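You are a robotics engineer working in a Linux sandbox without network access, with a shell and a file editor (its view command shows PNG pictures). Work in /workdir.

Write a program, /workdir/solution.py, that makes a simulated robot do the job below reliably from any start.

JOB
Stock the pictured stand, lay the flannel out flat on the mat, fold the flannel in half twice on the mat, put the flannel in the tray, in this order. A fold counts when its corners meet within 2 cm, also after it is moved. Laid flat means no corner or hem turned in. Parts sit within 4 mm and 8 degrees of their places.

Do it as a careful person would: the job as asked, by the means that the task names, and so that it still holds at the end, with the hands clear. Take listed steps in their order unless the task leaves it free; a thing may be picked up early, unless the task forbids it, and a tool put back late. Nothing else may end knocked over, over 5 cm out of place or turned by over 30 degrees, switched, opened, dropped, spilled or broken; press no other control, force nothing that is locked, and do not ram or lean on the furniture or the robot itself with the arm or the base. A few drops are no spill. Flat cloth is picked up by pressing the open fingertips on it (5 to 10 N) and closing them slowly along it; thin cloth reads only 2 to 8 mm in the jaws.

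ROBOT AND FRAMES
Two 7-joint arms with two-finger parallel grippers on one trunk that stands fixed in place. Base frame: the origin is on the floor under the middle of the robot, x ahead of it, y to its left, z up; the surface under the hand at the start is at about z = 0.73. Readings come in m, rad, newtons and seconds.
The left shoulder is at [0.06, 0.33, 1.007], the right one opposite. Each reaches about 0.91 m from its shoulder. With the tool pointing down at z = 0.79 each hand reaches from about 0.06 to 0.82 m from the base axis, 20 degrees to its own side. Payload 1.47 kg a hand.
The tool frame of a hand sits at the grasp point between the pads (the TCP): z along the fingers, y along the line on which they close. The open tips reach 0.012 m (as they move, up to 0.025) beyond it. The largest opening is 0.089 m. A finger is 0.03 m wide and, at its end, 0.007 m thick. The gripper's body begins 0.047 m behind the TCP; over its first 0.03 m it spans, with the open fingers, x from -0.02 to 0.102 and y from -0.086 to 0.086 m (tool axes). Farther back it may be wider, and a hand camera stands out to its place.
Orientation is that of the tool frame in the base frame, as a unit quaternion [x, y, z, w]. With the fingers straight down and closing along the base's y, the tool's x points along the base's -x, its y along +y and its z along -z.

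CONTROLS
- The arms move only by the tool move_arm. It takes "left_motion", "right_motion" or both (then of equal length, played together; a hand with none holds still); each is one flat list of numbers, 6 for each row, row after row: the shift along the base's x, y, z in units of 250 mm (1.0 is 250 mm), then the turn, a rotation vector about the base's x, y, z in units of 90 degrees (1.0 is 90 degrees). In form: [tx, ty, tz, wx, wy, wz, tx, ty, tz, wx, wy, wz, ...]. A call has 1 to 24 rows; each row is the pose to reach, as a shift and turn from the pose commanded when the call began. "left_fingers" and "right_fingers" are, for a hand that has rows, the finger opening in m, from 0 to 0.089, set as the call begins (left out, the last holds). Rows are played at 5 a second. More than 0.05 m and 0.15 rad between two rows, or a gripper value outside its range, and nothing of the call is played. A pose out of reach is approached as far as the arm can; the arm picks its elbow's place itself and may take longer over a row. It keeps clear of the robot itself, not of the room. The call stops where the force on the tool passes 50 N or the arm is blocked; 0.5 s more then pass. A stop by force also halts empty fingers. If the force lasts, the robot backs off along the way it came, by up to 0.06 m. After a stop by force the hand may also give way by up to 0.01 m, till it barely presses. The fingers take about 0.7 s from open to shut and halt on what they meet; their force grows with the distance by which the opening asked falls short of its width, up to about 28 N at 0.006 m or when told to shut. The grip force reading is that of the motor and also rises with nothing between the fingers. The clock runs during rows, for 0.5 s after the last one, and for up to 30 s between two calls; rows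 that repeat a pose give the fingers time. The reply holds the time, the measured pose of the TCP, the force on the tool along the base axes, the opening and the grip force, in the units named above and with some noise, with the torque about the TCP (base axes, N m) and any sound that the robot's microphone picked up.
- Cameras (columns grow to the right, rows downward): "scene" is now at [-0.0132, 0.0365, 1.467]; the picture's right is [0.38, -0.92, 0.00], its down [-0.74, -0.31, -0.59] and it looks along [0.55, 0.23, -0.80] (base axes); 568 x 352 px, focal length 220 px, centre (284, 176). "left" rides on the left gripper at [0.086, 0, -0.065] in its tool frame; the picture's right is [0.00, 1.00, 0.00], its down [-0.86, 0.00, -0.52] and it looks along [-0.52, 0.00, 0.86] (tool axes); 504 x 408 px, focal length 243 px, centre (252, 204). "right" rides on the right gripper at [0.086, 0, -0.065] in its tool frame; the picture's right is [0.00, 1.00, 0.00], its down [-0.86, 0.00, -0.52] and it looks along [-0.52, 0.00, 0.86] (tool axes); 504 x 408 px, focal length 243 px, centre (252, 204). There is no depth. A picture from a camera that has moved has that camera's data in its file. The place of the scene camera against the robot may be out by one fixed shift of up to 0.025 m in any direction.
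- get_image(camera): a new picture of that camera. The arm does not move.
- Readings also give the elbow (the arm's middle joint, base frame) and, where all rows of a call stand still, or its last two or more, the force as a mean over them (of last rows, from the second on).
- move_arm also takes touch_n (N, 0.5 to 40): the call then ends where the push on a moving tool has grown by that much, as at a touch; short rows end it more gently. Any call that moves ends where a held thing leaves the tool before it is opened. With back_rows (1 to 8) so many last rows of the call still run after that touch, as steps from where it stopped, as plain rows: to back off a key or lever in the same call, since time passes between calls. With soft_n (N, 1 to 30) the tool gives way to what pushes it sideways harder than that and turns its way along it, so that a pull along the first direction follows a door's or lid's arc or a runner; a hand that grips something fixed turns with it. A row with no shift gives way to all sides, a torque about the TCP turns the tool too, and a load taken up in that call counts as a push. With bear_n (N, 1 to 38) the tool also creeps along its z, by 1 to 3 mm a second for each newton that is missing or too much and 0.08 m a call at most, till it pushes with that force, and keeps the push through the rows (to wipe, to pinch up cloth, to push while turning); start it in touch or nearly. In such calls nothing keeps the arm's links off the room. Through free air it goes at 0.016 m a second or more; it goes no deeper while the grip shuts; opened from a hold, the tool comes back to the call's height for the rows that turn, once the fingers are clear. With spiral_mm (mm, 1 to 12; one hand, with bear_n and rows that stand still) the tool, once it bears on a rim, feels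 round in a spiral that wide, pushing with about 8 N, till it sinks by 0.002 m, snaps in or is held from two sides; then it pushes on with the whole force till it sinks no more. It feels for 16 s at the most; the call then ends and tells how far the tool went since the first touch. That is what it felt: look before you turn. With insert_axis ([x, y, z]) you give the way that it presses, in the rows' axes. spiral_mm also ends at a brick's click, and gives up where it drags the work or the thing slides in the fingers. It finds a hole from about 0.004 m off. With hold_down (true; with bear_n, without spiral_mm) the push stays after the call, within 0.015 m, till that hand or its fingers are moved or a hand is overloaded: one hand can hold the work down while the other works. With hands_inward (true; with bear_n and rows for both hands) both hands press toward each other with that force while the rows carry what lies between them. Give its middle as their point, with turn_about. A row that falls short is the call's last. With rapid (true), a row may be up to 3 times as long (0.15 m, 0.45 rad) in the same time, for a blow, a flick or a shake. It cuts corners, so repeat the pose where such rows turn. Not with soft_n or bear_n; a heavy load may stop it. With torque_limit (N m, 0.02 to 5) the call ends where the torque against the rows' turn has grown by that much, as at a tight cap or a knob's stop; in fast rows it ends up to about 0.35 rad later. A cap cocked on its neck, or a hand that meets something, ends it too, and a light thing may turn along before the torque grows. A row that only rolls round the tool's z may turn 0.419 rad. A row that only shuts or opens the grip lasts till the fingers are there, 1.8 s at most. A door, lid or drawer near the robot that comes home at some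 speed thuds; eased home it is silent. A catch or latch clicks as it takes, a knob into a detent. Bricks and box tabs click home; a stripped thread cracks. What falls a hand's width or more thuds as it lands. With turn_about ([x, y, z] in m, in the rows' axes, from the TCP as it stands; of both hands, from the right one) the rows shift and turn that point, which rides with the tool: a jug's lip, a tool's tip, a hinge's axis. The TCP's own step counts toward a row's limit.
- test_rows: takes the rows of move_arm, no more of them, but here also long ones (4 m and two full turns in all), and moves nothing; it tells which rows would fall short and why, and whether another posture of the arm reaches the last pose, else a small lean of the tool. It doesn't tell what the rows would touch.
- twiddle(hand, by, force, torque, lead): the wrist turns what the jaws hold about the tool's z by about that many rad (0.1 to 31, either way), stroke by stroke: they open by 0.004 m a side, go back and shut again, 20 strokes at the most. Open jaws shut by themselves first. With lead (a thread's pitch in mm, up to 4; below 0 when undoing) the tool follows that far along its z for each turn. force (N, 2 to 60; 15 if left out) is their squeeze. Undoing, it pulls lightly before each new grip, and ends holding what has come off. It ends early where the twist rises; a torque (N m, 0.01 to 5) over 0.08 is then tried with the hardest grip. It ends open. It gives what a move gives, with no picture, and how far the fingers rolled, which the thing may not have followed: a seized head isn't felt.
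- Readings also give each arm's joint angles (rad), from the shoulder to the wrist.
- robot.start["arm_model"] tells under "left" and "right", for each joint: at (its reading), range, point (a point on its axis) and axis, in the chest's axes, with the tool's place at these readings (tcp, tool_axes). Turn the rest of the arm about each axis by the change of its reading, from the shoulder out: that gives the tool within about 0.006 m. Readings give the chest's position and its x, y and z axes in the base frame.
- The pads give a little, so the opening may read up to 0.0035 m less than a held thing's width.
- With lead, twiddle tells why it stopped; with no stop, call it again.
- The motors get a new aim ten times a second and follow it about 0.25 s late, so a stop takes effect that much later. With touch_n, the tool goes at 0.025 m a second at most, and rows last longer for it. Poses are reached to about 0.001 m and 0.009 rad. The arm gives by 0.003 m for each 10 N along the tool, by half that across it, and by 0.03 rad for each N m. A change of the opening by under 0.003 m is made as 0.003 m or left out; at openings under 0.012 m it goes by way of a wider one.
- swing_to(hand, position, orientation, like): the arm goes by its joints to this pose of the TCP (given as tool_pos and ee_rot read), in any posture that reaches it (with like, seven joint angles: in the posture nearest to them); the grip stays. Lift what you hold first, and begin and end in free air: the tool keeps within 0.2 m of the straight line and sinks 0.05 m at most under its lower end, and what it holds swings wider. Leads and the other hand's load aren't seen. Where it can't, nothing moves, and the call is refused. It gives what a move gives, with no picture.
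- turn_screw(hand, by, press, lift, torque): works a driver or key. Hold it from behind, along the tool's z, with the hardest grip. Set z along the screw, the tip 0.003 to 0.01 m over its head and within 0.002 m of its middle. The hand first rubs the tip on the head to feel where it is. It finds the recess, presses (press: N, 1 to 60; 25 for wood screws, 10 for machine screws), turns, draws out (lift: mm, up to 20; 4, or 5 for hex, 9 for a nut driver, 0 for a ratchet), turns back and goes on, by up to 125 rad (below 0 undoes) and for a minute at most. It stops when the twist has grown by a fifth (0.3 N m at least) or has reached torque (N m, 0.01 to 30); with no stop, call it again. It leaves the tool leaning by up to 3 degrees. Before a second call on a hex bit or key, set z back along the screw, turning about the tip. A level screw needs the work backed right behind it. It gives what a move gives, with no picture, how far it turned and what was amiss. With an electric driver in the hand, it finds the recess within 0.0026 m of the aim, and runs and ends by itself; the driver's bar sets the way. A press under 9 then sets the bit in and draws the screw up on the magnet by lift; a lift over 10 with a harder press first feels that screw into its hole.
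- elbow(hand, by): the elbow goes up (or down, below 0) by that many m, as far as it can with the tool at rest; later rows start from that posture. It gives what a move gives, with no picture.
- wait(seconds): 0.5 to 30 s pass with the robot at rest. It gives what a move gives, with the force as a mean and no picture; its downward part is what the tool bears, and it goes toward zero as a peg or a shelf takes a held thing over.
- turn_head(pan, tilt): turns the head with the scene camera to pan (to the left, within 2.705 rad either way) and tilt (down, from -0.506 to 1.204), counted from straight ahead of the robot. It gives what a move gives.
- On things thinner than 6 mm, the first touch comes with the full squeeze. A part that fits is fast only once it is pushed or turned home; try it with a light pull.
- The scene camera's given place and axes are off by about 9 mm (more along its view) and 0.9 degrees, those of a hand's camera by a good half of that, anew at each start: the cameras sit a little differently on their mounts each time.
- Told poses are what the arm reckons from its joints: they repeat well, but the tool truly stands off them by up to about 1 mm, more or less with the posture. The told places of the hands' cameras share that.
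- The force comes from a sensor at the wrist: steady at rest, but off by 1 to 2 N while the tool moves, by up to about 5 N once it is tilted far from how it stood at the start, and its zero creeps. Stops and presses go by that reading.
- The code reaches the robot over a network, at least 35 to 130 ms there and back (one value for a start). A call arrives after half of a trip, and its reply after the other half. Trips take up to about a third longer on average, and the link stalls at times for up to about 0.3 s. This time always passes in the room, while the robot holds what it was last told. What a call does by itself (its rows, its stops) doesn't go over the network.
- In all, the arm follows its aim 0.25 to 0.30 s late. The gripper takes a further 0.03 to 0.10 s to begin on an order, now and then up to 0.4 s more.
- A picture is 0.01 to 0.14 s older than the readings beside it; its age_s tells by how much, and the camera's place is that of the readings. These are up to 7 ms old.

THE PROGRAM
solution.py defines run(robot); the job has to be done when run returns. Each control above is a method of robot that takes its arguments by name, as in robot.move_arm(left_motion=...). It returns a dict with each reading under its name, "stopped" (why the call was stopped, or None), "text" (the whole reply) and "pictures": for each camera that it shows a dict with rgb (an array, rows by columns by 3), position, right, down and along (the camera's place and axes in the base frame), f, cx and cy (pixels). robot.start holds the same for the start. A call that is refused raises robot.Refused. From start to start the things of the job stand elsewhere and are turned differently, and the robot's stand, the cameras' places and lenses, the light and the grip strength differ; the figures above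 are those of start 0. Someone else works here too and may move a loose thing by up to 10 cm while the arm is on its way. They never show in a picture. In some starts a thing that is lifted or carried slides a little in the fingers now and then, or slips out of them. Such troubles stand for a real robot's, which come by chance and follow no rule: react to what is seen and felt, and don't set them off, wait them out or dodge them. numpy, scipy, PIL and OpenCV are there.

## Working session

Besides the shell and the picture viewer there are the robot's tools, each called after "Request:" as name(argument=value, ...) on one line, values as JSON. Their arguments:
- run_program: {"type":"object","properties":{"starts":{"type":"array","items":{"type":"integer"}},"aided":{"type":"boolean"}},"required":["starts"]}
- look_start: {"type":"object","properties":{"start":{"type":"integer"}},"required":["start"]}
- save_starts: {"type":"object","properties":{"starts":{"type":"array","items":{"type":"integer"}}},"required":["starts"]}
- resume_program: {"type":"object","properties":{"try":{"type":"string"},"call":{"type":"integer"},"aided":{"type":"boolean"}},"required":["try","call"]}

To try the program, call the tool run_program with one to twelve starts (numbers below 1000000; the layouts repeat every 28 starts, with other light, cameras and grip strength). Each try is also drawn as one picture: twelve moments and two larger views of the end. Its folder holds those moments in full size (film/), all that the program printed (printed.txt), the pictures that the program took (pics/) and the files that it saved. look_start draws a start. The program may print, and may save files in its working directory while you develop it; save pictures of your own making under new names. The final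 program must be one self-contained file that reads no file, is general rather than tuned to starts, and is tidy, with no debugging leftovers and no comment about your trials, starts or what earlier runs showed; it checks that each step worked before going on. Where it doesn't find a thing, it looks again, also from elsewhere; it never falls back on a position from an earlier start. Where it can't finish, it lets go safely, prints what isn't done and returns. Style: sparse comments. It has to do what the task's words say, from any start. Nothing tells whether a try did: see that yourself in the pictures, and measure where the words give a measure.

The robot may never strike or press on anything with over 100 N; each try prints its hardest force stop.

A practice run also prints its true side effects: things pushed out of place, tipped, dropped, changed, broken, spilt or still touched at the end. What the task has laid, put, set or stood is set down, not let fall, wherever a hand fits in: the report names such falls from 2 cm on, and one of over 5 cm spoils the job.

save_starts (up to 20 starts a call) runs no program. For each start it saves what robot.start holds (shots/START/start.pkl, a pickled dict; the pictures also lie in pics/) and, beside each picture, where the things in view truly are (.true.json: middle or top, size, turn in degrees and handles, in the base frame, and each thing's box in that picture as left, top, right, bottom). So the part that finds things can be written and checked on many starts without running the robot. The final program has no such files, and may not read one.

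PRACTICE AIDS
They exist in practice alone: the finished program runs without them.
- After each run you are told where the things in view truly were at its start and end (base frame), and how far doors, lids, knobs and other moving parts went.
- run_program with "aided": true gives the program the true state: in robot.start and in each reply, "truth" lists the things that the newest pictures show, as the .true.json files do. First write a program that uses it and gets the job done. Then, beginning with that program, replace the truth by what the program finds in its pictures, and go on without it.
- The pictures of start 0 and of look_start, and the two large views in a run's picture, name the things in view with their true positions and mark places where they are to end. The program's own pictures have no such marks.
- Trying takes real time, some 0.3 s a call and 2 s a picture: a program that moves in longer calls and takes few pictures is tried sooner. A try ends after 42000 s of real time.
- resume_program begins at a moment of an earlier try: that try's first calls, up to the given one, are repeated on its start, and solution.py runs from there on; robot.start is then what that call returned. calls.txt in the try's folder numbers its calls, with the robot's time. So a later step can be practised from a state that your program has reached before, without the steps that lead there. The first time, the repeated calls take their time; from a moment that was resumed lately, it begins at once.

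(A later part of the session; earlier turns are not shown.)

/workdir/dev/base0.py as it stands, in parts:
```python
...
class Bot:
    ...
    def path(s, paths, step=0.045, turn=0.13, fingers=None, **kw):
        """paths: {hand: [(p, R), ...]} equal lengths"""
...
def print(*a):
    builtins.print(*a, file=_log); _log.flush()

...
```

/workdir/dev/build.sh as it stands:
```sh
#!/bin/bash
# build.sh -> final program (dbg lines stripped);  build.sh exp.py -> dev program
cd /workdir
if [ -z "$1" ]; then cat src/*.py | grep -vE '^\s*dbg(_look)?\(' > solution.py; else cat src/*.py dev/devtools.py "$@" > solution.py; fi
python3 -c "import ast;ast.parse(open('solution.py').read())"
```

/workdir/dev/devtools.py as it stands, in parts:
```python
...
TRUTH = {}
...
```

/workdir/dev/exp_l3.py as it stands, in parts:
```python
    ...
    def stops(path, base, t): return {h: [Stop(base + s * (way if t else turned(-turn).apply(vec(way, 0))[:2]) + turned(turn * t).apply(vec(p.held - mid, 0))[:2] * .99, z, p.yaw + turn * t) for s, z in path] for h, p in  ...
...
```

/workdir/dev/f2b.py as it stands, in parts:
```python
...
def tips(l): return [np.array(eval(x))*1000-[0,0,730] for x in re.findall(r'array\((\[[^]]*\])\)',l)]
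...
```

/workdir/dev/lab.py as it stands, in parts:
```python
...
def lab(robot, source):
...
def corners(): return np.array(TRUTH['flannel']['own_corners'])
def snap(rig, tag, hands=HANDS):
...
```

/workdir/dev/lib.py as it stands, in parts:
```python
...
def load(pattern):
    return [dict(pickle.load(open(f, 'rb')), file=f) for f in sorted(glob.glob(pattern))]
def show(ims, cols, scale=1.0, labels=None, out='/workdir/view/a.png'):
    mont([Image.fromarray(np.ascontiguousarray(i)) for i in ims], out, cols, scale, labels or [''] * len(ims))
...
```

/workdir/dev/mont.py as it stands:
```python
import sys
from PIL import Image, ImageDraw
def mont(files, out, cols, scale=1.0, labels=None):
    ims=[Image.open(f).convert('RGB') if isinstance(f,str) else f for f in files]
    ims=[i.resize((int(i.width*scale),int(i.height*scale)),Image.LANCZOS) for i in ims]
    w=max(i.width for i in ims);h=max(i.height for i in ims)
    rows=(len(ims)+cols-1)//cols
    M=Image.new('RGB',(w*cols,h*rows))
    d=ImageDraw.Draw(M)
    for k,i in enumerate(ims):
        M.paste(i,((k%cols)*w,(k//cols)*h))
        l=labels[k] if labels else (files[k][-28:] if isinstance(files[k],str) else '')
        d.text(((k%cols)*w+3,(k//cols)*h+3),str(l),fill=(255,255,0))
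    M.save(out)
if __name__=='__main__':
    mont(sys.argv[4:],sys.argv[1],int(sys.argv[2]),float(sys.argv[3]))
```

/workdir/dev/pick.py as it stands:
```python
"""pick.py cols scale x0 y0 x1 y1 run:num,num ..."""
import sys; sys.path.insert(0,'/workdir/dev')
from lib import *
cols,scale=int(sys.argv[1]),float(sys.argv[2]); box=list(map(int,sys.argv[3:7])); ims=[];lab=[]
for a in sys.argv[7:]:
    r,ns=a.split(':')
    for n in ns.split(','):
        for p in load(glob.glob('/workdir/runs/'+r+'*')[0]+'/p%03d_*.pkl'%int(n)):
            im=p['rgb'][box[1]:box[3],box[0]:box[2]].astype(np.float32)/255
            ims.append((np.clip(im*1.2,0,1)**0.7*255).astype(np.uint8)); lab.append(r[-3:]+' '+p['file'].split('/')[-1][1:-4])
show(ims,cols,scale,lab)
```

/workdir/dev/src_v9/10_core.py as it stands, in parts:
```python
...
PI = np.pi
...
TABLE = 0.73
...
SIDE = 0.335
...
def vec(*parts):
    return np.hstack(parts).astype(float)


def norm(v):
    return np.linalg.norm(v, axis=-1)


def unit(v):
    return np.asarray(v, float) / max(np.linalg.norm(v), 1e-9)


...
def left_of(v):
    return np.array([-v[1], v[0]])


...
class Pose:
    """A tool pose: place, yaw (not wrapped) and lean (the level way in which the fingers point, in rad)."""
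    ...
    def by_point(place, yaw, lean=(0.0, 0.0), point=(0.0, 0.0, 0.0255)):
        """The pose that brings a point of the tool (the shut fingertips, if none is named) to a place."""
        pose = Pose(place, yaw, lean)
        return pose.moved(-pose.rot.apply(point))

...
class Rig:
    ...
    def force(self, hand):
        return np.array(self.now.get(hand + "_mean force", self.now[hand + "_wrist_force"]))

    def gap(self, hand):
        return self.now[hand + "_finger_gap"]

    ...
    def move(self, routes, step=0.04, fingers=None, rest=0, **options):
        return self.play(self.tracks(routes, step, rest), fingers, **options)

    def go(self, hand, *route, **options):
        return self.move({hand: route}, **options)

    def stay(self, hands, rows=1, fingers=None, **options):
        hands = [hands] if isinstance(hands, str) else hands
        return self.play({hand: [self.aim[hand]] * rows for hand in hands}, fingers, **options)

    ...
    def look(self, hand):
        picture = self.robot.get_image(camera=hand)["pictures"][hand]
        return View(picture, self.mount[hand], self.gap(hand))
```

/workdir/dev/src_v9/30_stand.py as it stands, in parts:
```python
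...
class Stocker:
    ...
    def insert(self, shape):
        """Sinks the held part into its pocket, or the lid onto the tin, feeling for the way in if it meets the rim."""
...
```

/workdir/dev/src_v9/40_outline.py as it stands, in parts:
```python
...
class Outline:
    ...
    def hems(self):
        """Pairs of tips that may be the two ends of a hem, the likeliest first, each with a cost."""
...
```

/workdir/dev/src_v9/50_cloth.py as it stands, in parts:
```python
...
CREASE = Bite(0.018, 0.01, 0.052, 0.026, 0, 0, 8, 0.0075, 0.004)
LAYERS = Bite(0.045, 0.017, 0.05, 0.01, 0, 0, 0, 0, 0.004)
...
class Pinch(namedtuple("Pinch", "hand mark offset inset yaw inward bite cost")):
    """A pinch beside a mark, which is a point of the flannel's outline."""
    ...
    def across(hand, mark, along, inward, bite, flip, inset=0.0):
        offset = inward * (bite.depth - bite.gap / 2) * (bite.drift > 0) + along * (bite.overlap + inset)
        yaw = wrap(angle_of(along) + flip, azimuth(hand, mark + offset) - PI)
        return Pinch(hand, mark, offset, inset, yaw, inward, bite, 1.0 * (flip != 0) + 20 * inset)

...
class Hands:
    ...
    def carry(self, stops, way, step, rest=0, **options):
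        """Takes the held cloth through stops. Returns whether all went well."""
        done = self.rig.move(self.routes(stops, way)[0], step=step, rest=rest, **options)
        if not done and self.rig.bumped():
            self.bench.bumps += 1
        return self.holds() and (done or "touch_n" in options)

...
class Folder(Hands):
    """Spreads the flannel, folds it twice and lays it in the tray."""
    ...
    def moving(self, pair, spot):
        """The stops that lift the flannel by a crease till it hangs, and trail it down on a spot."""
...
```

View /workdir/view/a.png

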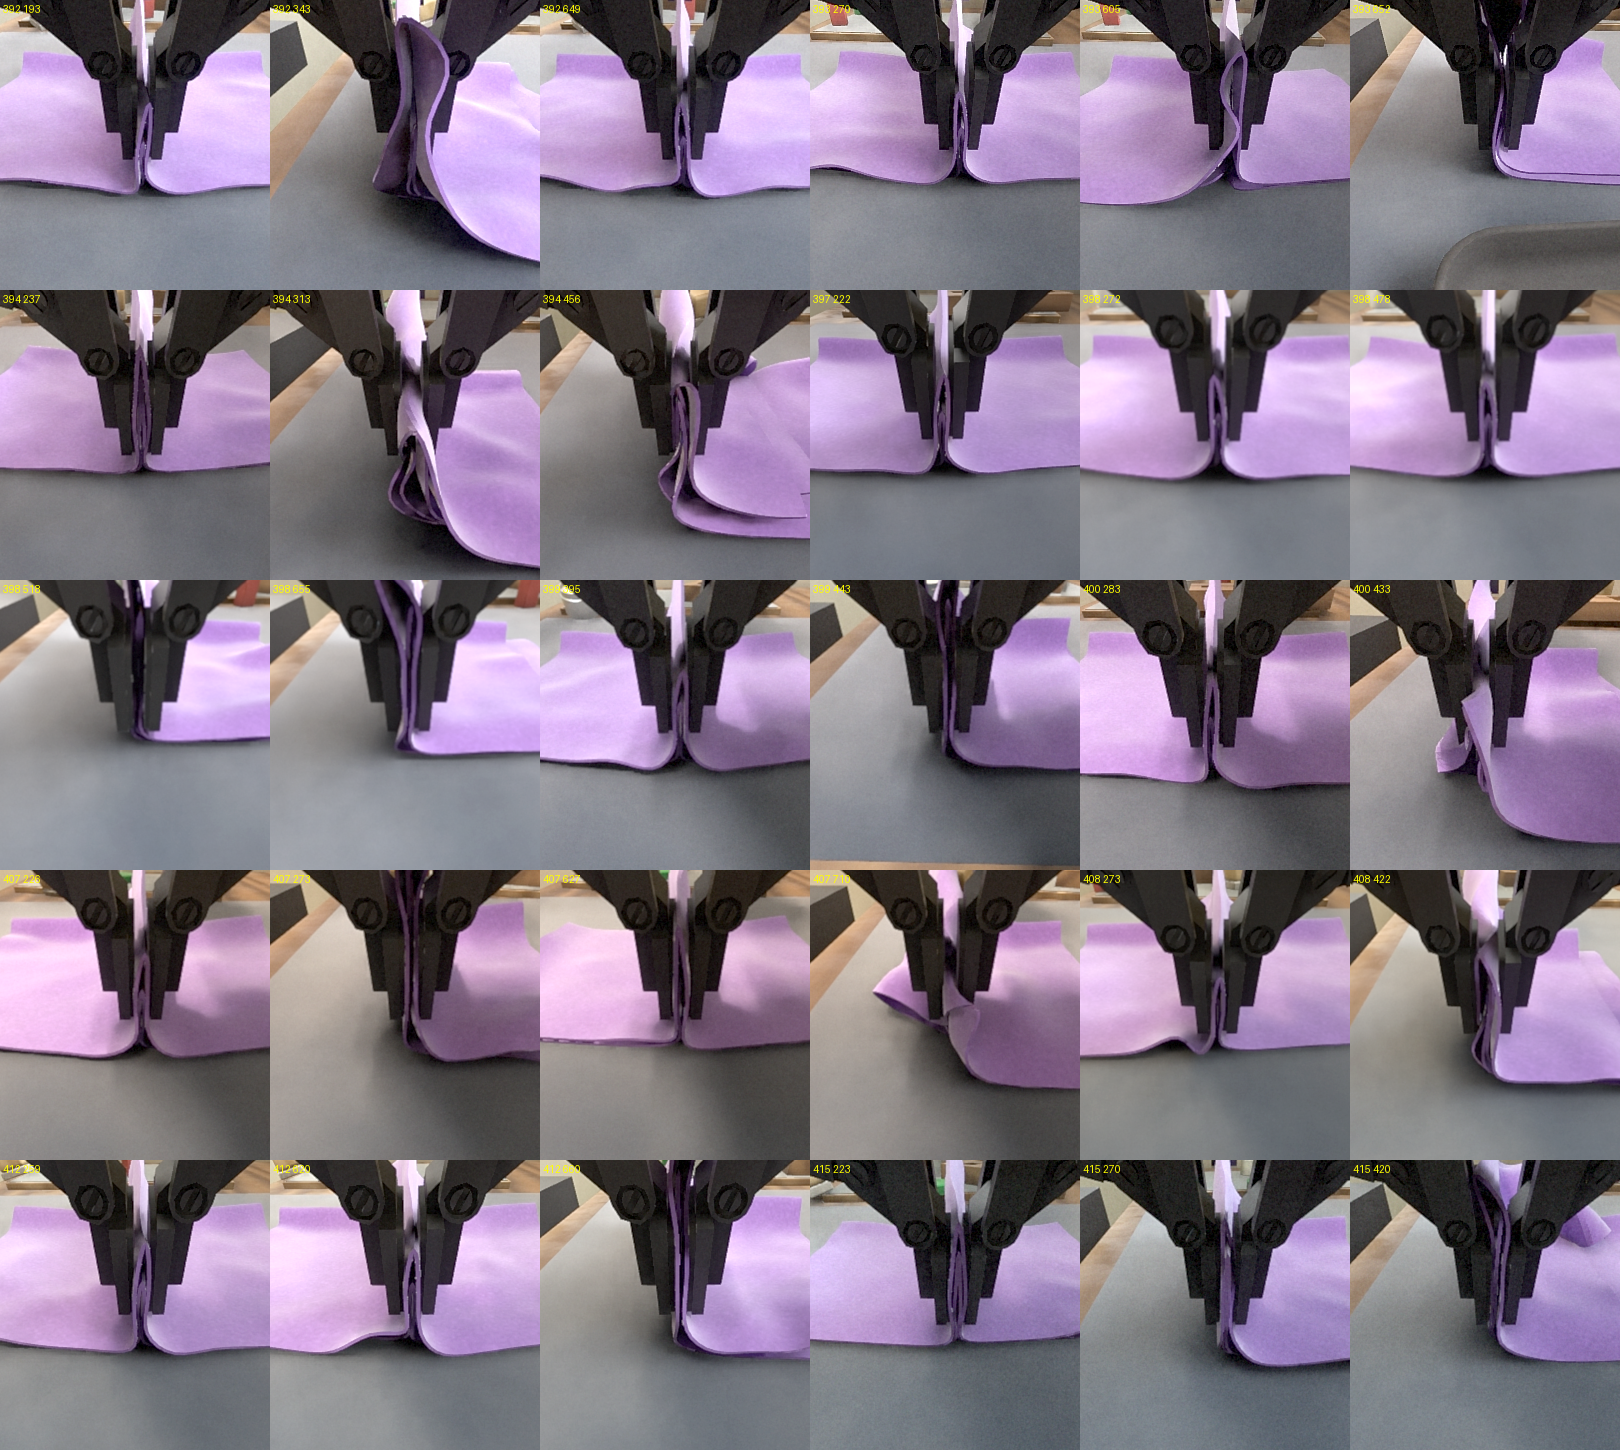

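```bash
cd /workdir && cat dev/lab_m2.py; cat runs/052*/log.txt | cut -c1-230; cat dev/lab_m3.py | head -40; python3 dev/pick.py 4 1.0 60 0 444 408 052:4,7,10,13,16,19,22,25
```

```text
def run(robot):
    rig, bench = lab(robot, '050_start364'); f = Folder(bench)
    C = f.tips('left')[:2]; D = vec(.4953, .1093); yaw = rig.aim['left'].yaw
    a = unit(D - C); H = .105; slope = .36
    top = vec(C, TABLE + H)
    ridge = vec(a * np.cos(slope), -np.sin(slope)); down = vec(-a * np.sin(slope), -np.cos(slope))
    def die(s, deep, lean): return Pose.by_point(top + s * ridge + deep * down, -4.71, -a * lean)
    rig.go('right', die(.07, -.05, .5), fingers=.05, rest=1)
    rig.go('left', Pose.by_point(top, yaw, a * .15), step=.008, rest=3); snap(rig, 'lift')
    print('apart', apart(rig.aim['left'], die(.055, .006, .5)), apart(rig.aim['left'], die(.07, -.05, .5)))
    rig.go('right', die(.058, -.02, .5), die(.055, .006, .5), step=.01, rest=2); snap(rig, 'over')
    rig.stay('right', 3, fingers=.010); snap(rig, 'die')
    for s in (.085, .115, .14):
        rig.go('right', die(s, .006, .42), step=.008, rest=2); snap(rig, 's%d' % (1000 * s))
    rig.stay('right', 1, fingers=0); snap(rig, 'shut')
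    f.holding = {'left': Pinch.across('left', C - a * .01, a, left_of(a), CREASE, 0), 'right': Pinch.across('right', D, -a, left_of(a), LAYERS, 0)}
    span = .141
    rig.move({'left': [Pose.by_point(vec(C, TABLE + .19), yaw)], 'right': [Pose.by_point(vec(C + a * span, TABLE + .19 - .006), -4.71)]}, step=.015, rest=3); snap(rig, 'hang')
wall 0.6 {'left': array([ 0.0014, -0.0012, -0.0018, -0.0049, -0.0018,  0.0094]), 'right': array([-0.0006, -0.0006, -0.0093, -0.0135, -0.0062, -0.0031])}
lift    t526 l [495.9 268.7 104.7] F0.1 Mx-0.07 g3.6 | r [495.6 184.5 128.9] F0.5 Mx-0.02 g49.7 top 0.854 PAIRS 6 10 own 616,161,1 377,162,1 369,168,1 610,161,1
apart 0.028331571913186065 0.05835509143555009
over    t528 l [495.9 268.7 104.7] F0.0 Mx-0.04 g3.6 | r [495.9 218.4  81.6] F0.5 Mx-0.02 g49.7 top 0.853 PAIRS 6 10 own 616,161,1 377,162,1 369,168,1 610,161,1
die     t534 l [495.9 268.7 104.7] F0.1 Mx-0.03 g3.6 | r [495.8 219.4  79.8] F0.5 Mx-0.05 g9.4 op 0.853 PAIRS 6 11 own 609,162,1 389,161,1 379,166,1 603,162,1
s85     t536 l [495.9 268.7 104.7] F-0.0 Mx-0.07 g3.6 | r [495.6 192.1  69.3] F0.4 Mx-0.02 g9.4 op 0.853 PAIRS 6 11 own 609,162,1 389,161,1 379,166,1 603,162,1
s115    t538 l [495.9 268.7 104.7] F-0.0 Mx-0.07 g3.6 | r [495.4 162.6  59.4] F0.5 Mx-0.01 g9.4 op 0.853 PAIRS 6 11 own 609,162,2 389,161,1 379,166,1 603,162,1
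s140    t540 l [495.9 268.7 104.7] F-0.0 Mx-0.05 g3.6 | r [495.5 139.6  49.7] F0.3 Mx-0.05 g9.4 top 0.853 PAIRS 6 11 own 609,162,2 389,161,1 379,166,1 603,162,1
shut    t541 l [495.9 268.7 104.7] F-0.1 Mx-0.04 g3.6 | r [495.5 139.6  49.8] F0.3 Mx-0.02 g4.3 top 0.853 PAIRS 6 9 own 609,162,2 397,157,2 389,160,1 603,162,1
hang    t544 l [496.4 269.  189.8] F-0.0 Mx-0.02 g3.6 | r [495.3 127.7 183.9] F-0.2 Mx0.04 g4.3 top 0.949 ALL 23 own 513,103,53 490,104,57 498,106,41 502,112,44

def run(robot):
    rig, bench = lab(robot, '050_start364'); f = Folder(bench)
    bench.lowest = TABLE + 0.13
    C = f.tips('left')[:2]; D = vec(.4953, .1093); yaw = rig.aim['left'].yaw
    a = unit(D - C); H = .082; span = norm(D - C) - .017
    top = vec(C, TABLE + H)
    def die(s, deep, lean, slope=.46):
        ridge = vec(a * np.cos(slope), -np.sin(slope)); down = vec(-a * np.sin(slope), -np.cos(slope))
        return Pose.by_point(top + s * ridge + deep * down, -4.71, -a * lean)
    rig.go('right', die(.06, -.055, .5), fingers=.05, rest=1)
    rig.go('left', Pose.by_point(top, yaw, a * .15), step=.008, rest=3); snap(rig, 'lift', ['right'])
    print('apart', apart(rig.aim['left'], die(.055, .004, .5)), apart(rig.aim['left'], die(.06, -.055, .5)))
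    rig.go('right', die(.056, -.02, .5), die(.055, .004, .5), step=.01, rest=2); snap(rig, 'over', ['right'])
    rig.stay('right', 3, fingers=.010); snap(rig, 'die', ['right'])
    for s, d in ((.085, .006), (.115, .008), (span, .009)):
        rig.go('right', die(s, d, .46), step=.008, rest=2); snap(rig, 's%d' % (1000 * s), ['right'])
    rig.stay('right', 1, fingers=0); snap(rig, 'shut', ['right'])
    pair = {'left': Pinch.across('left', C - a * .01, a, left_of(a), CREASE, 0)._replace(yaw=yaw), 'right': Pinch.across('right', D, -a, left_of(a), LAYERS, 0)._replace(yaw=-4.71)}
    f.holding = dict(pair)
    spot = f.spot(PI, SIDE / 2, SIDE / 2, 0.11); print(spot)
    f.carry({hand: stops[:2] for hand, stops in f.moving(pair, spot).items()}, spot.way, 0.022, rest=1)
    f.lay_down(spot); snap(rig, 'laid')
    o = f.look(0.28, PACKET.top); print('packet', f.is_packet(o))
    for v in ((0.13, -0.8, 1.0), (0.12, -4.6, 0.8)):
        bench.view_of('left' if v[1] > -2 else 'right', o.middle, *v); bench.park('left'); bench.park('right')
    f.stow(o); snap(rig, 'stowed')
    o = f.look(0.3, PACKET.top); print('stowed', f.is_stowed(o))
```

```bash
cd /workdir && cat src/10_core.py
```

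```text
"""Stocks the polishing stand, then spreads the flannel, folds it twice and lays it in the tray."""
import contextlib
import copy
import itertools
from collections import namedtuple
from functools import cached_property, lru_cache

import cv2
import numpy as np
from scipy import ndimage
from scipy.optimize import least_squares
from scipy.spatial import cKDTree
from scipy.spatial.transform import Rotation as Rot

PI = np.pi
UP = np.array([0.0, 0.0, 1.0])
TABLE = 0.73
BOARD_TOP = TABLE + 0.01
TRAY_FLOOR = TABLE + 0.004
SIDE = 0.335
OPEN = 0.089
HANDS = ("left", "right")
SHOULDER = {"left": np.array([0.06, 0.33, 1.007]), "right": np.array([0.06, -0.33, 1.007])}
CAMERA_MOUNT = np.array([0.086, 0.0, -0.065])
CAMERA_AXES = np.array([[0, 1, 0], [-0.855, 0, -0.519], [-0.519, 0, 0.855]]).T
POINTING_DOWN = Rot.from_quat([0, 1, 0, 0])


class Trouble(Exception):
    """A step could not be done."""


def vec(*parts):
    return np.hstack(parts).astype(float)


def norm(v):
    return np.linalg.norm(v, axis=-1)


def unit(v):
    return np.asarray(v, float) / max(np.linalg.norm(v), 1e-9)


def heading(angle):
    return np.array([np.cos(angle), np.sin(angle)])


def angle_of(v):
    return np.arctan2(v[1], v[0])


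def left_of(v):
    return np.array([-v[1], v[0]])


def wrap(angle, about=0.0, period=2 * PI):
    return (angle - about + period / 2) % period - period / 2 + about


def turned(yaw):
    return Rot.from_rotvec(yaw * UP)


def rises(values, low, high):
    return np.clip((values - low) / (high - low), 0, 1)


def grid(*axes):
    return np.array(list(itertools.product(*axes)), float)


# ---------------------------------------------------------------- the hands

def tip_reach(gap):
    """How far the fingertips stand beyond the TCP; they swing on an arc."""
    return float(np.interp(gap, [0, 0.02, 0.035, 0.05, 0.07, OPEN], [0.0255, 0.0257, 0.025, 0.0235, 0.019, 0.012]))


def finger_points(gap, side, reach):
    return np.vstack([grid((-0.015, 0, 0.015), side * (gap / 2 + vec(0, 0.007 + 0.45 * back)), [reach - back])
                      for back in np.linspace(0, reach + 0.047, 7)])


@lru_cache(maxsize=None)
def hand_points(gap, shut_to):
    """Points all over a hand whose fingers close from one opening to another."""
    body = grid(np.linspace(-0.02, 0.02, 3), np.linspace(-0.086, 0.086, 9), (-0.047, -0.077))
    camera = grid(np.linspace(0.04, 0.102, 4), np.linspace(-0.03, 0.03, 4), (-0.047, -0.09))
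    wrist = np.array([vec((0.052 if z < 0.2 else 0.06) * heading(a), -z) for a in np.arange(12) * PI / 6 for z in np.arange(0.09, 0.42, 0.04)])
    return np.vstack([body, camera, wrist] + [finger_points(gap, side, tip_reach(shut_to)) for side in (-1, 1)])


class Pose:
    """A tool pose: place, yaw (not wrapped) and lean (the level way in which the fingers point, in rad)."""

    def __init__(self, p, yaw, lean=(0.0, 0.0)):
        self.p, self.yaw, self.lean = np.array(p, float), float(yaw), np.array(lean, float)

    @staticmethod
    def of(p, rot, near_yaw):
        z = rot.apply(UP)
        lean = unit(z[:2]) * np.arctan2(norm(z[:2]), -z[2])
        x = (Pose.tilt(lean).inv() * rot).apply([1, 0, 0])
        return Pose(p, wrap(angle_of(-x), near_yaw), lean)

    @staticmethod
    def tilt(lean):
        return Rot.from_rotvec([lean[1], -lean[0], 0.0])

    @staticmethod
    def by_point(place, yaw, lean=(0.0, 0.0), point=(0.0, 0.0, 0.0255)):
        """The pose that brings a point of the tool (the shut fingertips, if none is named) to a place."""
        pose = Pose(place, yaw, lean)
        return pose.moved(-pose.rot.apply(point))

    @cached_property
    def rot(self):
        return Pose.tilt(self.lean) * turned(self.yaw) * POINTING_DOWN

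    def point(self, local):
        return self.p + self.rot.apply(local)

    def moved(self, shift):
        return Pose(self.p + shift, self.yaw, self.lean)

    def at_height(self, z):
        return Pose(vec(self.p[:2], z), self.yaw, self.lean)

    def backed(self, distance):
        return Pose(self.point(-distance * UP), self.yaw, self.lean)

    def toward(self, other, share):
        return Pose(self.p + share * (other.p - self.p), self.yaw + share * (other.yaw - self.yaw),
                    self.lean + share * (other.lean - self.lean))


def azimuth(hand, p):
    return angle_of(np.asarray(p)[:2] - SHOULDER[hand][:2])


def wrist_slack(hand, pose):
    """How far the last joint is from its end stop, in rad; the stop is where the camera faces the shoulder."""
    turn = pose.yaw - azimuth(hand, pose.point([0, 0, -0.25]))
    return min(-0.09 - turn, turn + 6.19)


def reach_slack(hand, pose):
    """How much farther the arm could stretch, in m."""
    axis = pose.rot.apply(UP)
    flange = pose.p - 0.247 * axis - SHOULDER[hand]
    across = flange - axis * (flange @ axis)
    return 0.64 - norm(flange - 0.076 * unit(across))


def within_reach(hand, pose):
    return wrist_slack(hand, pose) > 0.3 and reach_slack(hand, pose) > 0.005


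def other_hand(hand):
    return HANDS[hand == "left"]


def apart(first, second):
    """The room between the two hands at these poses."""
    a, b = (pose.point(hand_points(0.05, 0)) for pose in (first, second))
    return cKDTree(a).query(b)[0].min()


def viewpoint(target, height, yaw, slant=0.0):
    """The pose whose camera is height above the target and sees it clear of the fingers, slant off the plumb line."""
    ahead = heading(yaw)
    eye = vec(np.asarray(target)[:2] - ahead * height * np.tan(slant), TABLE + height)
    return Pose.by_point(eye, yaw, ahead * (slant - 0.3), CAMERA_MOUNT)


class Rig:
    """The robot, with the poses last commanded and the corrections of the hand cameras' mounts."""

    def __init__(self, robot):
        self.robot, self.now, self.sounds = robot, robot.start, ""
        self.aim = {hand: self.pose(hand) for hand in HANDS}
        self.mount = {hand: np.zeros(6) for hand in HANDS}

    def pose(self, hand):
        p, wrist = np.array(self.now[hand + "_tool_pos"]), self.now[hand + "_joint angles"][6]
        near_yaw = azimuth(hand, p) - PI + (wrist if hand == "left" else -wrist)
        return Pose.of(p, Rot.from_quat(self.now[hand + "_ee_rot"]), near_yaw)

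    def force(self, hand):
        return np.array(self.now.get(hand + "_mean force", self.now[hand + "_wrist_force"]))

    def gap(self, hand):
        return self.now[hand + "_finger_gap"]

    def bumped(self):
        return "leant on" in self.now["text"] or "was blocked" in self.now["text"]

    def rows(self, hand, poses):
        start = self.aim[hand]
        back = start.rot.inv()
        return [float(x) for q in poses for x in vec((q.p - start.p) / 0.25, (q.rot * back).as_rotvec() / (PI / 2))]

    def play(self, tracks, fingers=None, **options):
        """Plays a pose a row for each hand. Returns whether all rows ran to their end."""
        count = len(next(iter(tracks.values())))
        for first in range(0, count, 24):
            part = {hand: track[first:first + 24] for hand, track in tracks.items()}
            call = {hand + "_motion": self.rows(hand, poses) for hand, poses in part.items()}
            if fingers is not None and first == 0:
                call.update({hand + "_fingers": float(np.clip(fingers, 0, OPEN)) for hand in part})
            self.now = self.robot.move_arm(**call, **options)
            self.sounds += "".join(text for text in self.now["text"].splitlines() if text.startswith("heard"))
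            whole = not self.now["stopped"] and "out of reach" not in self.now["text"]
            for hand, poses in part.items():
                rested = len(poses) > 1 and poses[-1] is poses[-2] and norm(self.force(hand)) < 2.5
                self.aim[hand] = poses[-1] if whole and not options and not rested else self.pose(hand)
            if not whole:
                return False
        return True

    def tracks(self, routes, step, rest):
        """Cuts routes (waypoints for each hand, None to stay) into rows of at most step metres."""
        tracks = {hand: [self.aim[hand]] for hand in routes}
        for goals in zip(*routes.values()):
            legs = [(track[-1], goal or track[-1]) for track, goal in zip(tracks.values(), goals)]
            size = max(max(norm(b.p - a.p) / step, np.hypot(b.yaw - a.yaw, norm(b.lean - a.lean)) / 0.13) for a, b in legs)
            count = max(1, int(np.ceil(size)))
            for track, (a, b) in zip(tracks.values(), legs):
                track += [a.toward(b, (k + 1) / count) for k in range(count)]
        return {hand: track[1:] + track[-1:] * rest for hand, track in tracks.items()}

    def move(self, routes, step=0.04, fingers=None, rest=0, **options):
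        return self.play(self.tracks(routes, step, rest), fingers, **options)

    def go(self, hand, *route, **options):
        return self.move({hand: route}, **options)

    def stay(self, hands, rows=1, fingers=None, **options):
        hands = [hands] if isinstance(hands, str) else hands
        return self.play({hand: [self.aim[hand]] * rows for hand in hands}, fingers, **options)

    def settle(self, hand, pose, step=0.02):
        """Goes to a pose and works off what the arm misses it by."""
        for _ in range(3):
            if not self.go(hand, pose, step=step, rest=2):
                return False
            there = self.pose(hand)
            if norm(there.p - pose.p) < 0.0004 and (there.rot * pose.rot.inv()).magnitude() < 0.005:
                break
        return True

    def can_play(self, routes):
        """Asks the robot whether the arms could follow these routes."""
        tracks = self.tracks(routes, 0.2, 0)
        count = len(next(iter(tracks.values())))
        picks = np.unique(np.linspace(0, count - 1, min(count, 24)).round().astype(int))
        reply = self.robot.test_rows(**{hand + "_motion": self.rows(hand, [track[k] for k in picks])
                                        for hand, track in tracks.items()})
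        return "every row is in reach" in reply["text"]

    def swing(self, hand, pose):
        """Goes to a pose in free air by the joints, ending with the elbow up."""
        sign, bearing = (-1 if hand == "left" else 1), azimuth(hand, pose.p)
        like = [sign * bearing, 0.0, 0.0, 1.8, 0.0, 1.3, -sign * (pose.yaw - bearing + PI)]
        try:
            self.now = self.robot.swing_to(hand=hand, position=pose.p.tolist(), orientation=pose.rot.as_quat().tolist(),
                                           like=[float(angle) for angle in like])
        except self.robot.Refused:
            return False
        self.aim[hand] = pose
        return self.stay(hand, 2)

    def raise_elbow(self, hand):
        """Gets an elbow that has sunk toward the other arm out of its way."""
        aside = left_of(heading(azimuth(hand, self.aim[hand].p))) @ (self.now[hand + "_elbow"] - SHOULDER[hand])[:2]
        if aside * np.sign(SHOULDER[hand][1]) < -0.05:
            with contextlib.suppress(self.robot.Refused):
                self.now = self.robot.elbow(hand=hand, by=0.1)
            dbg("elbow", hand, aside, self.now[hand + "_elbow"], self.now[hand + "_joint angles"])

    def look(self, hand):
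        picture = self.robot.get_image(camera=hand)["pictures"][hand]
        return View(picture, self.mount[hand], self.gap(hand))
```

View /workdir/view/a.png

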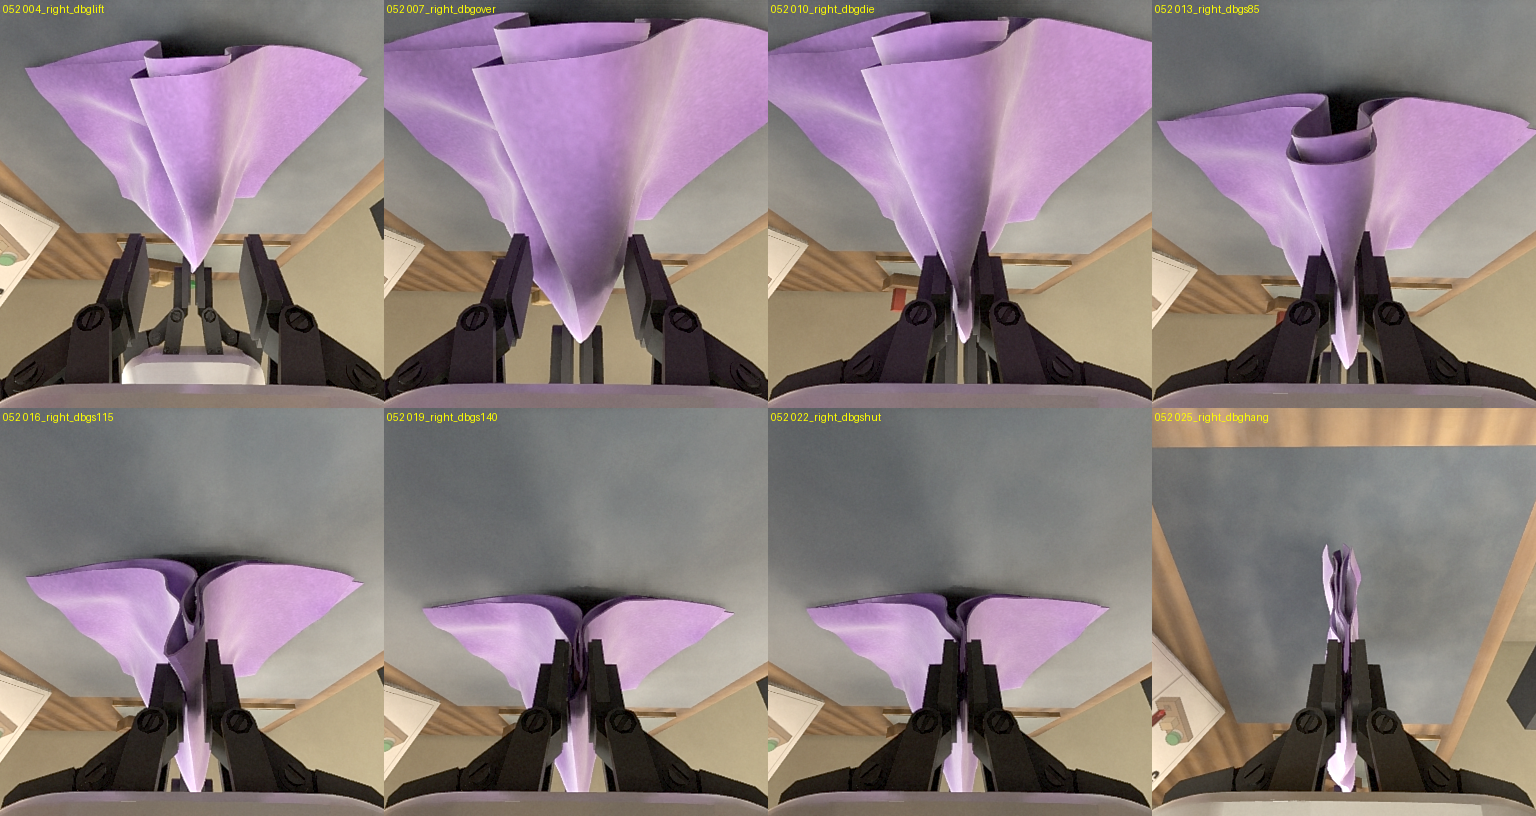

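```bash
cd /workdir && cat > dev/nest.py <<'EOF'

def gaps(tag, rig, base):
    """Per-layer draw-in against the strip's corners."""
    def call(): rig.look('right')
    call.__code__ = call.__code__.replace(co_name='dbg' + tag)
    call()
    c = np.array(TRUTH['flannel']['own_corners']); o = base['order']; e = np.round((c - base['c'])[o] * 1000).astype(int)
    i = e[:, 0] * [-1, -1, 1, 1]
    text = '%s in%d/%d dy%d/%d g%.1f' % (tag, (i[0] + i[3]) / 2, (i[1] + i[2]) / 2, (e[0, 1] + e[3, 1]) / 2, (e[1, 1] + e[2, 1]) / 2, 1000 * rig.gap('right'))
    print(text, i, e[:, 1], 'top', TRUTH['flannel']['top_z'], 'F', rig.force('right'), rig.force('left'))
    return text
class Ridge:
    def __init__(s, f, crease, hems, base):
        s.f, s.rig, s.crease, s.hems, s.base = f, f.rig, crease, hems, base
        s.along = unit(hems.held - crease.held); s.span = norm(hems.held - crease.held); s.said = []
    def R(s, distance, height, lean): return Pose.by_point(vec(s.crease.held + distance * s.along, TABLE + height), s.hems.yaw, -lean * s.along)
    def L(s, height, lean, back=0.0): return Pose.by_point(vec(s.crease.held - back * s.along, TABLE + height), s.crease.yaw, lean * s.along)
    def note(s, tag): s.said.append(gaps(tag, s.rig, s.base))
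    def both(s, right, left, **o): return s.rig.move({'right': [right], 'left': [left]}, **{'step': 0.008, 'rest': 2, **o})
    def enter(s, H, gap=0.01):
        rig = s.rig
        rig.go('right', s.R(0.08, H + 0.027, 0.5), fingers=0.05)
        rig.go('left', s.L(H, 0.15), step=0.008, rest=1); s.note('lift')
        rig.go('right', s.R(0.056, H - 0.003, 0.5), s.R(0.048, H - 0.026, 0.5), step=0.01, rest=1)
        rig.stay('right', 3, fingers=gap)
    def shut(s, tag='shut'):
        s.rig.stay('right', 1, fingers=0); s.note(tag)
EOF
cat > dev/lab_m8.py <<'EOF'

def run(robot):
    rig, bench = lab(robot, '050_start364'); f = Folder(bench)
    bench.lowest = TABLE + 0.13
    C = f.tips('left')[:2]; D = vec(.4953, .1093); yaw = rig.aim['left'].yaw; a = unit(D - C)
    pair = {'left': Pinch.across('left', C - a * .01, a, left_of(a), CREASE, 0)._replace(yaw=yaw), 'right': Pinch.across('right', D, -a, left_of(a), LAYERS, 0)._replace(yaw=-4.71)}
    base = {'c': np.array([[668, 114, 732], [331, 114, 731], [322, 120, 731], [661, 115, 731]]) / 1000, 'order': [0, 3, 2, 1]}
    r = Ridge(f, pair['left'], pair['right'], base)
    r.enter(0.115)
    r.both(r.R(0.122, 0.052, 0.42), r.L(0.115, 0)); r.note('slid')
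    r.both(r.R(0.116, 0.028, 0.35), r.L(0.09, -0.1, 0.005)); r.note('half')
    r.both(r.R(0.118, 0.007, 0.2), r.L(0.055, -0.15, 0.015)); r.note('low')
    r.shut()
    f.holding = dict(pair)
    spot = f.spot(PI, SIDE / 2, SIDE / 2, 0.11)
    f.carry({hand: stops[:2] for hand, stops in f.moving(pair, spot).items()}, spot.way, 0.022, rest=1)
    snap(rig, 'hang', ['right'])
EOF
grep -n "STEP fold the flannel once" -B1 runs/050_start364/log.txt | cut -c1-250 | head; dev/build.sh dev/lab.py dev/nest.py dev/lab_m8.py
```

```text
130-verdict is_strip True True
131:STEP fold the flannel once -> 2 t=495
```

```bash
cd /workdir && sed -n 126,134p runs/050_start364/log.txt | cut -c1-250
```

```text
pinch True ['left', 'right'] [0.0025, 0.0025]
high open 0.09 top 0.934 PAIRS 13 29 own 669,14,40 334,5,40 332,34,39 657,20,41 [array([0.6498, 0.0018, 0.919 ]), array([0.3407, 0.0022, 0.9195])] [0.0025, 0.0025]
down open 0.49 top 0.754 PAIRS 9 10 own 668,111,1 331,114,1 323,118,1 659,115,1 [array([0.6494, 0.2615, 0.7388]), array([0.34  , 0.2625, 0.7397])] [0.0025, 0.0025]
outline 0.516 uneven 177.7 [0.1714 0.3449] open 0.5 top 0.747 PAIRS 9 10 own 668,111,1 331,114,1 323,118,1 659,115,1 fill 0.980 True
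verdict is_strip True True
STEP fold the flannel once -> 2 t=495
  tray [0.451, -0.131, 0.741] -93.0
plan 0.01 Spot(middle=array([0.4236, 0.1589]), way=array([-1.,  0.]), run_up=0.11) [(array([0.4962, 0.2789]), np.float64(-1.58)), (array([0.4953, 0.1093]), np.float64(-4.72))]
!! 354 ['raise_elbow', 'hover'] ['right hand out of reach, approached as far as the arm can: row 1']
```

```bash
cd /workdir && sed -i 's/\[\[668, 114, 732\], \[331, 114, 731\], \[322, 120, 731\], \[661, 115, 731\]\]/[[668, 111, 731], [331, 114, 731], [323, 118, 731], [659, 115, 731]]/' dev/lab_m8.py && dev/build.sh dev/lab.py dev/nest.py dev/lab_m8.py
```

```text
(no output)
```

Request:
resume_program(try="050_start364", call=367, aided=true)

```text
start 364: the program ran to its end; ended at 546 s after 15 calls; force stops 0; side effects: purple cloth is still touched; picture: runs/059_start364/film.png
truly, at the start (base frame, m): polishing stand middle [0.632, 0.645, 0.751], turned -30.0 degrees; wax tin middle [0.445, 0.584, 0.756], turned -62.0 degrees; buffing block middle [0.362, 0.487, 0.756], turned -48.0 degrees; rouge bar middle [0.512, 0.53, 0.767], turned 122.0 degrees; wax tin lid middle [0.323, 0.665, 0.745], turned 9.0 degrees; flannel middle [0.484, 0.218, 0.748], its own corners [[0.351, 0.205, 0.731], [0.416, 0.176, 0.731], [0.568, 0.163, 0.731], [0.491, 0.354, 0.731]], 30% lying open; mat top [0.5, 0.245, 0.73], turned -90.0 degrees; cloth tray top [0.451, -0.131, 0.734], turned -93.0 degrees; tray middle [0.451, -0.131, 0.741], turned -93.0 degrees
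truly, at the end (base frame, m): polishing stand middle [0.561, 0.643, 0.751], turned -30.0 degrees; wax tin middle [0.513, 0.671, 0.764], turned -64.0 degrees; buffing block middle [0.57, 0.639, 0.767], turned -30.0 degrees; rouge bar middle [0.62, 0.608, 0.775], turned 150.0 degrees; wax tin lid middle [0.513, 0.671, 0.779], turned 9.0 degrees; flannel middle [0.616, 0.153, 0.847], its own corners [[0.625, 0.08, 0.764], [0.604, 0.07, 0.778], [0.619, 0.07, 0.773], [0.617, 0.083, 0.765]], 6% lying open; mat top [0.5, 0.245, 0.73], turned -90.0 degrees; cloth tray top [0.451, -0.131, 0.734], turned -93.0 degrees; leaflet middle [0.873, 0.255, 0.863], turned -72.0 degrees; tray middle [0.451, -0.131, 0.741], turned -93.0 degrees; polishing board middle [0.478, 0.599, 0.735], turned -92.0 degrees
```

```bash
cd /workdir; cat runs/059*/log.txt | cut -c1-220; python3 - <<'EOF'
import sys; sys.path.insert(0,'/workdir/dev')
from lib import *
ps=load('/workdir/runs/059_start364/p*_right_*.pkl')
show([np.ascontiguousarray((np.clip(p['rgb'][:,60:444]/255*1.2,0,1)**0.7*255).astype(np.uint8)[::-1,::-1]) for p in ps],3,1.3,[p['file'].split('/')[-1] for p in ps])
EOF
```

```text
wall 0.6 {'left': array([ 0.0014, -0.0012, -0.0018, -0.0049, -0.0018,  0.0094]), 'right': array([-0.0006, -0.0006, -0.0093, -0.0135, -0.0062, -0.0031])}
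lift in58/56 dy52/51 g49.7 [62 59 54 54] [53 49 53 51] top 0.863 F [ 0.5 -0.8  0.4] [-0.4  0.  -0.1]
slid in66/65 dy51/50 g9.4 [67 65 65 65] [53 49 51 49] top 0.86 F [ 0.49 -0.61  0.41] [-0.63 -0.01 -0.07]
half in66/64 dy52/50 g9.4 [67 65 64 65] [53 48 52 51] top 0.834 F [ 0.46 -0.62  0.48] [-0.49 -0.03 -0.16]
low in65/63 dy50/49 g9.7 [65 65 62 66] [50 46 52 51] top 0.799 F [ 0.1 -0.3  1.8] [-0.47 -0.12  0.02]
shut in65/63 dy50/49 g5.0 [66 67 60 64] [48 45 53 52] top 0.799 F [ 0.3  -0.38  1.74] [-0.51 -0.01  0.27]
hang    t546 r [617.6  91.5 163.9] F0.0 Mx0.04 g4.7 top 0.936 ALL 27 own 624,80,34 603,70,48 618,70,43 616,83,35
```

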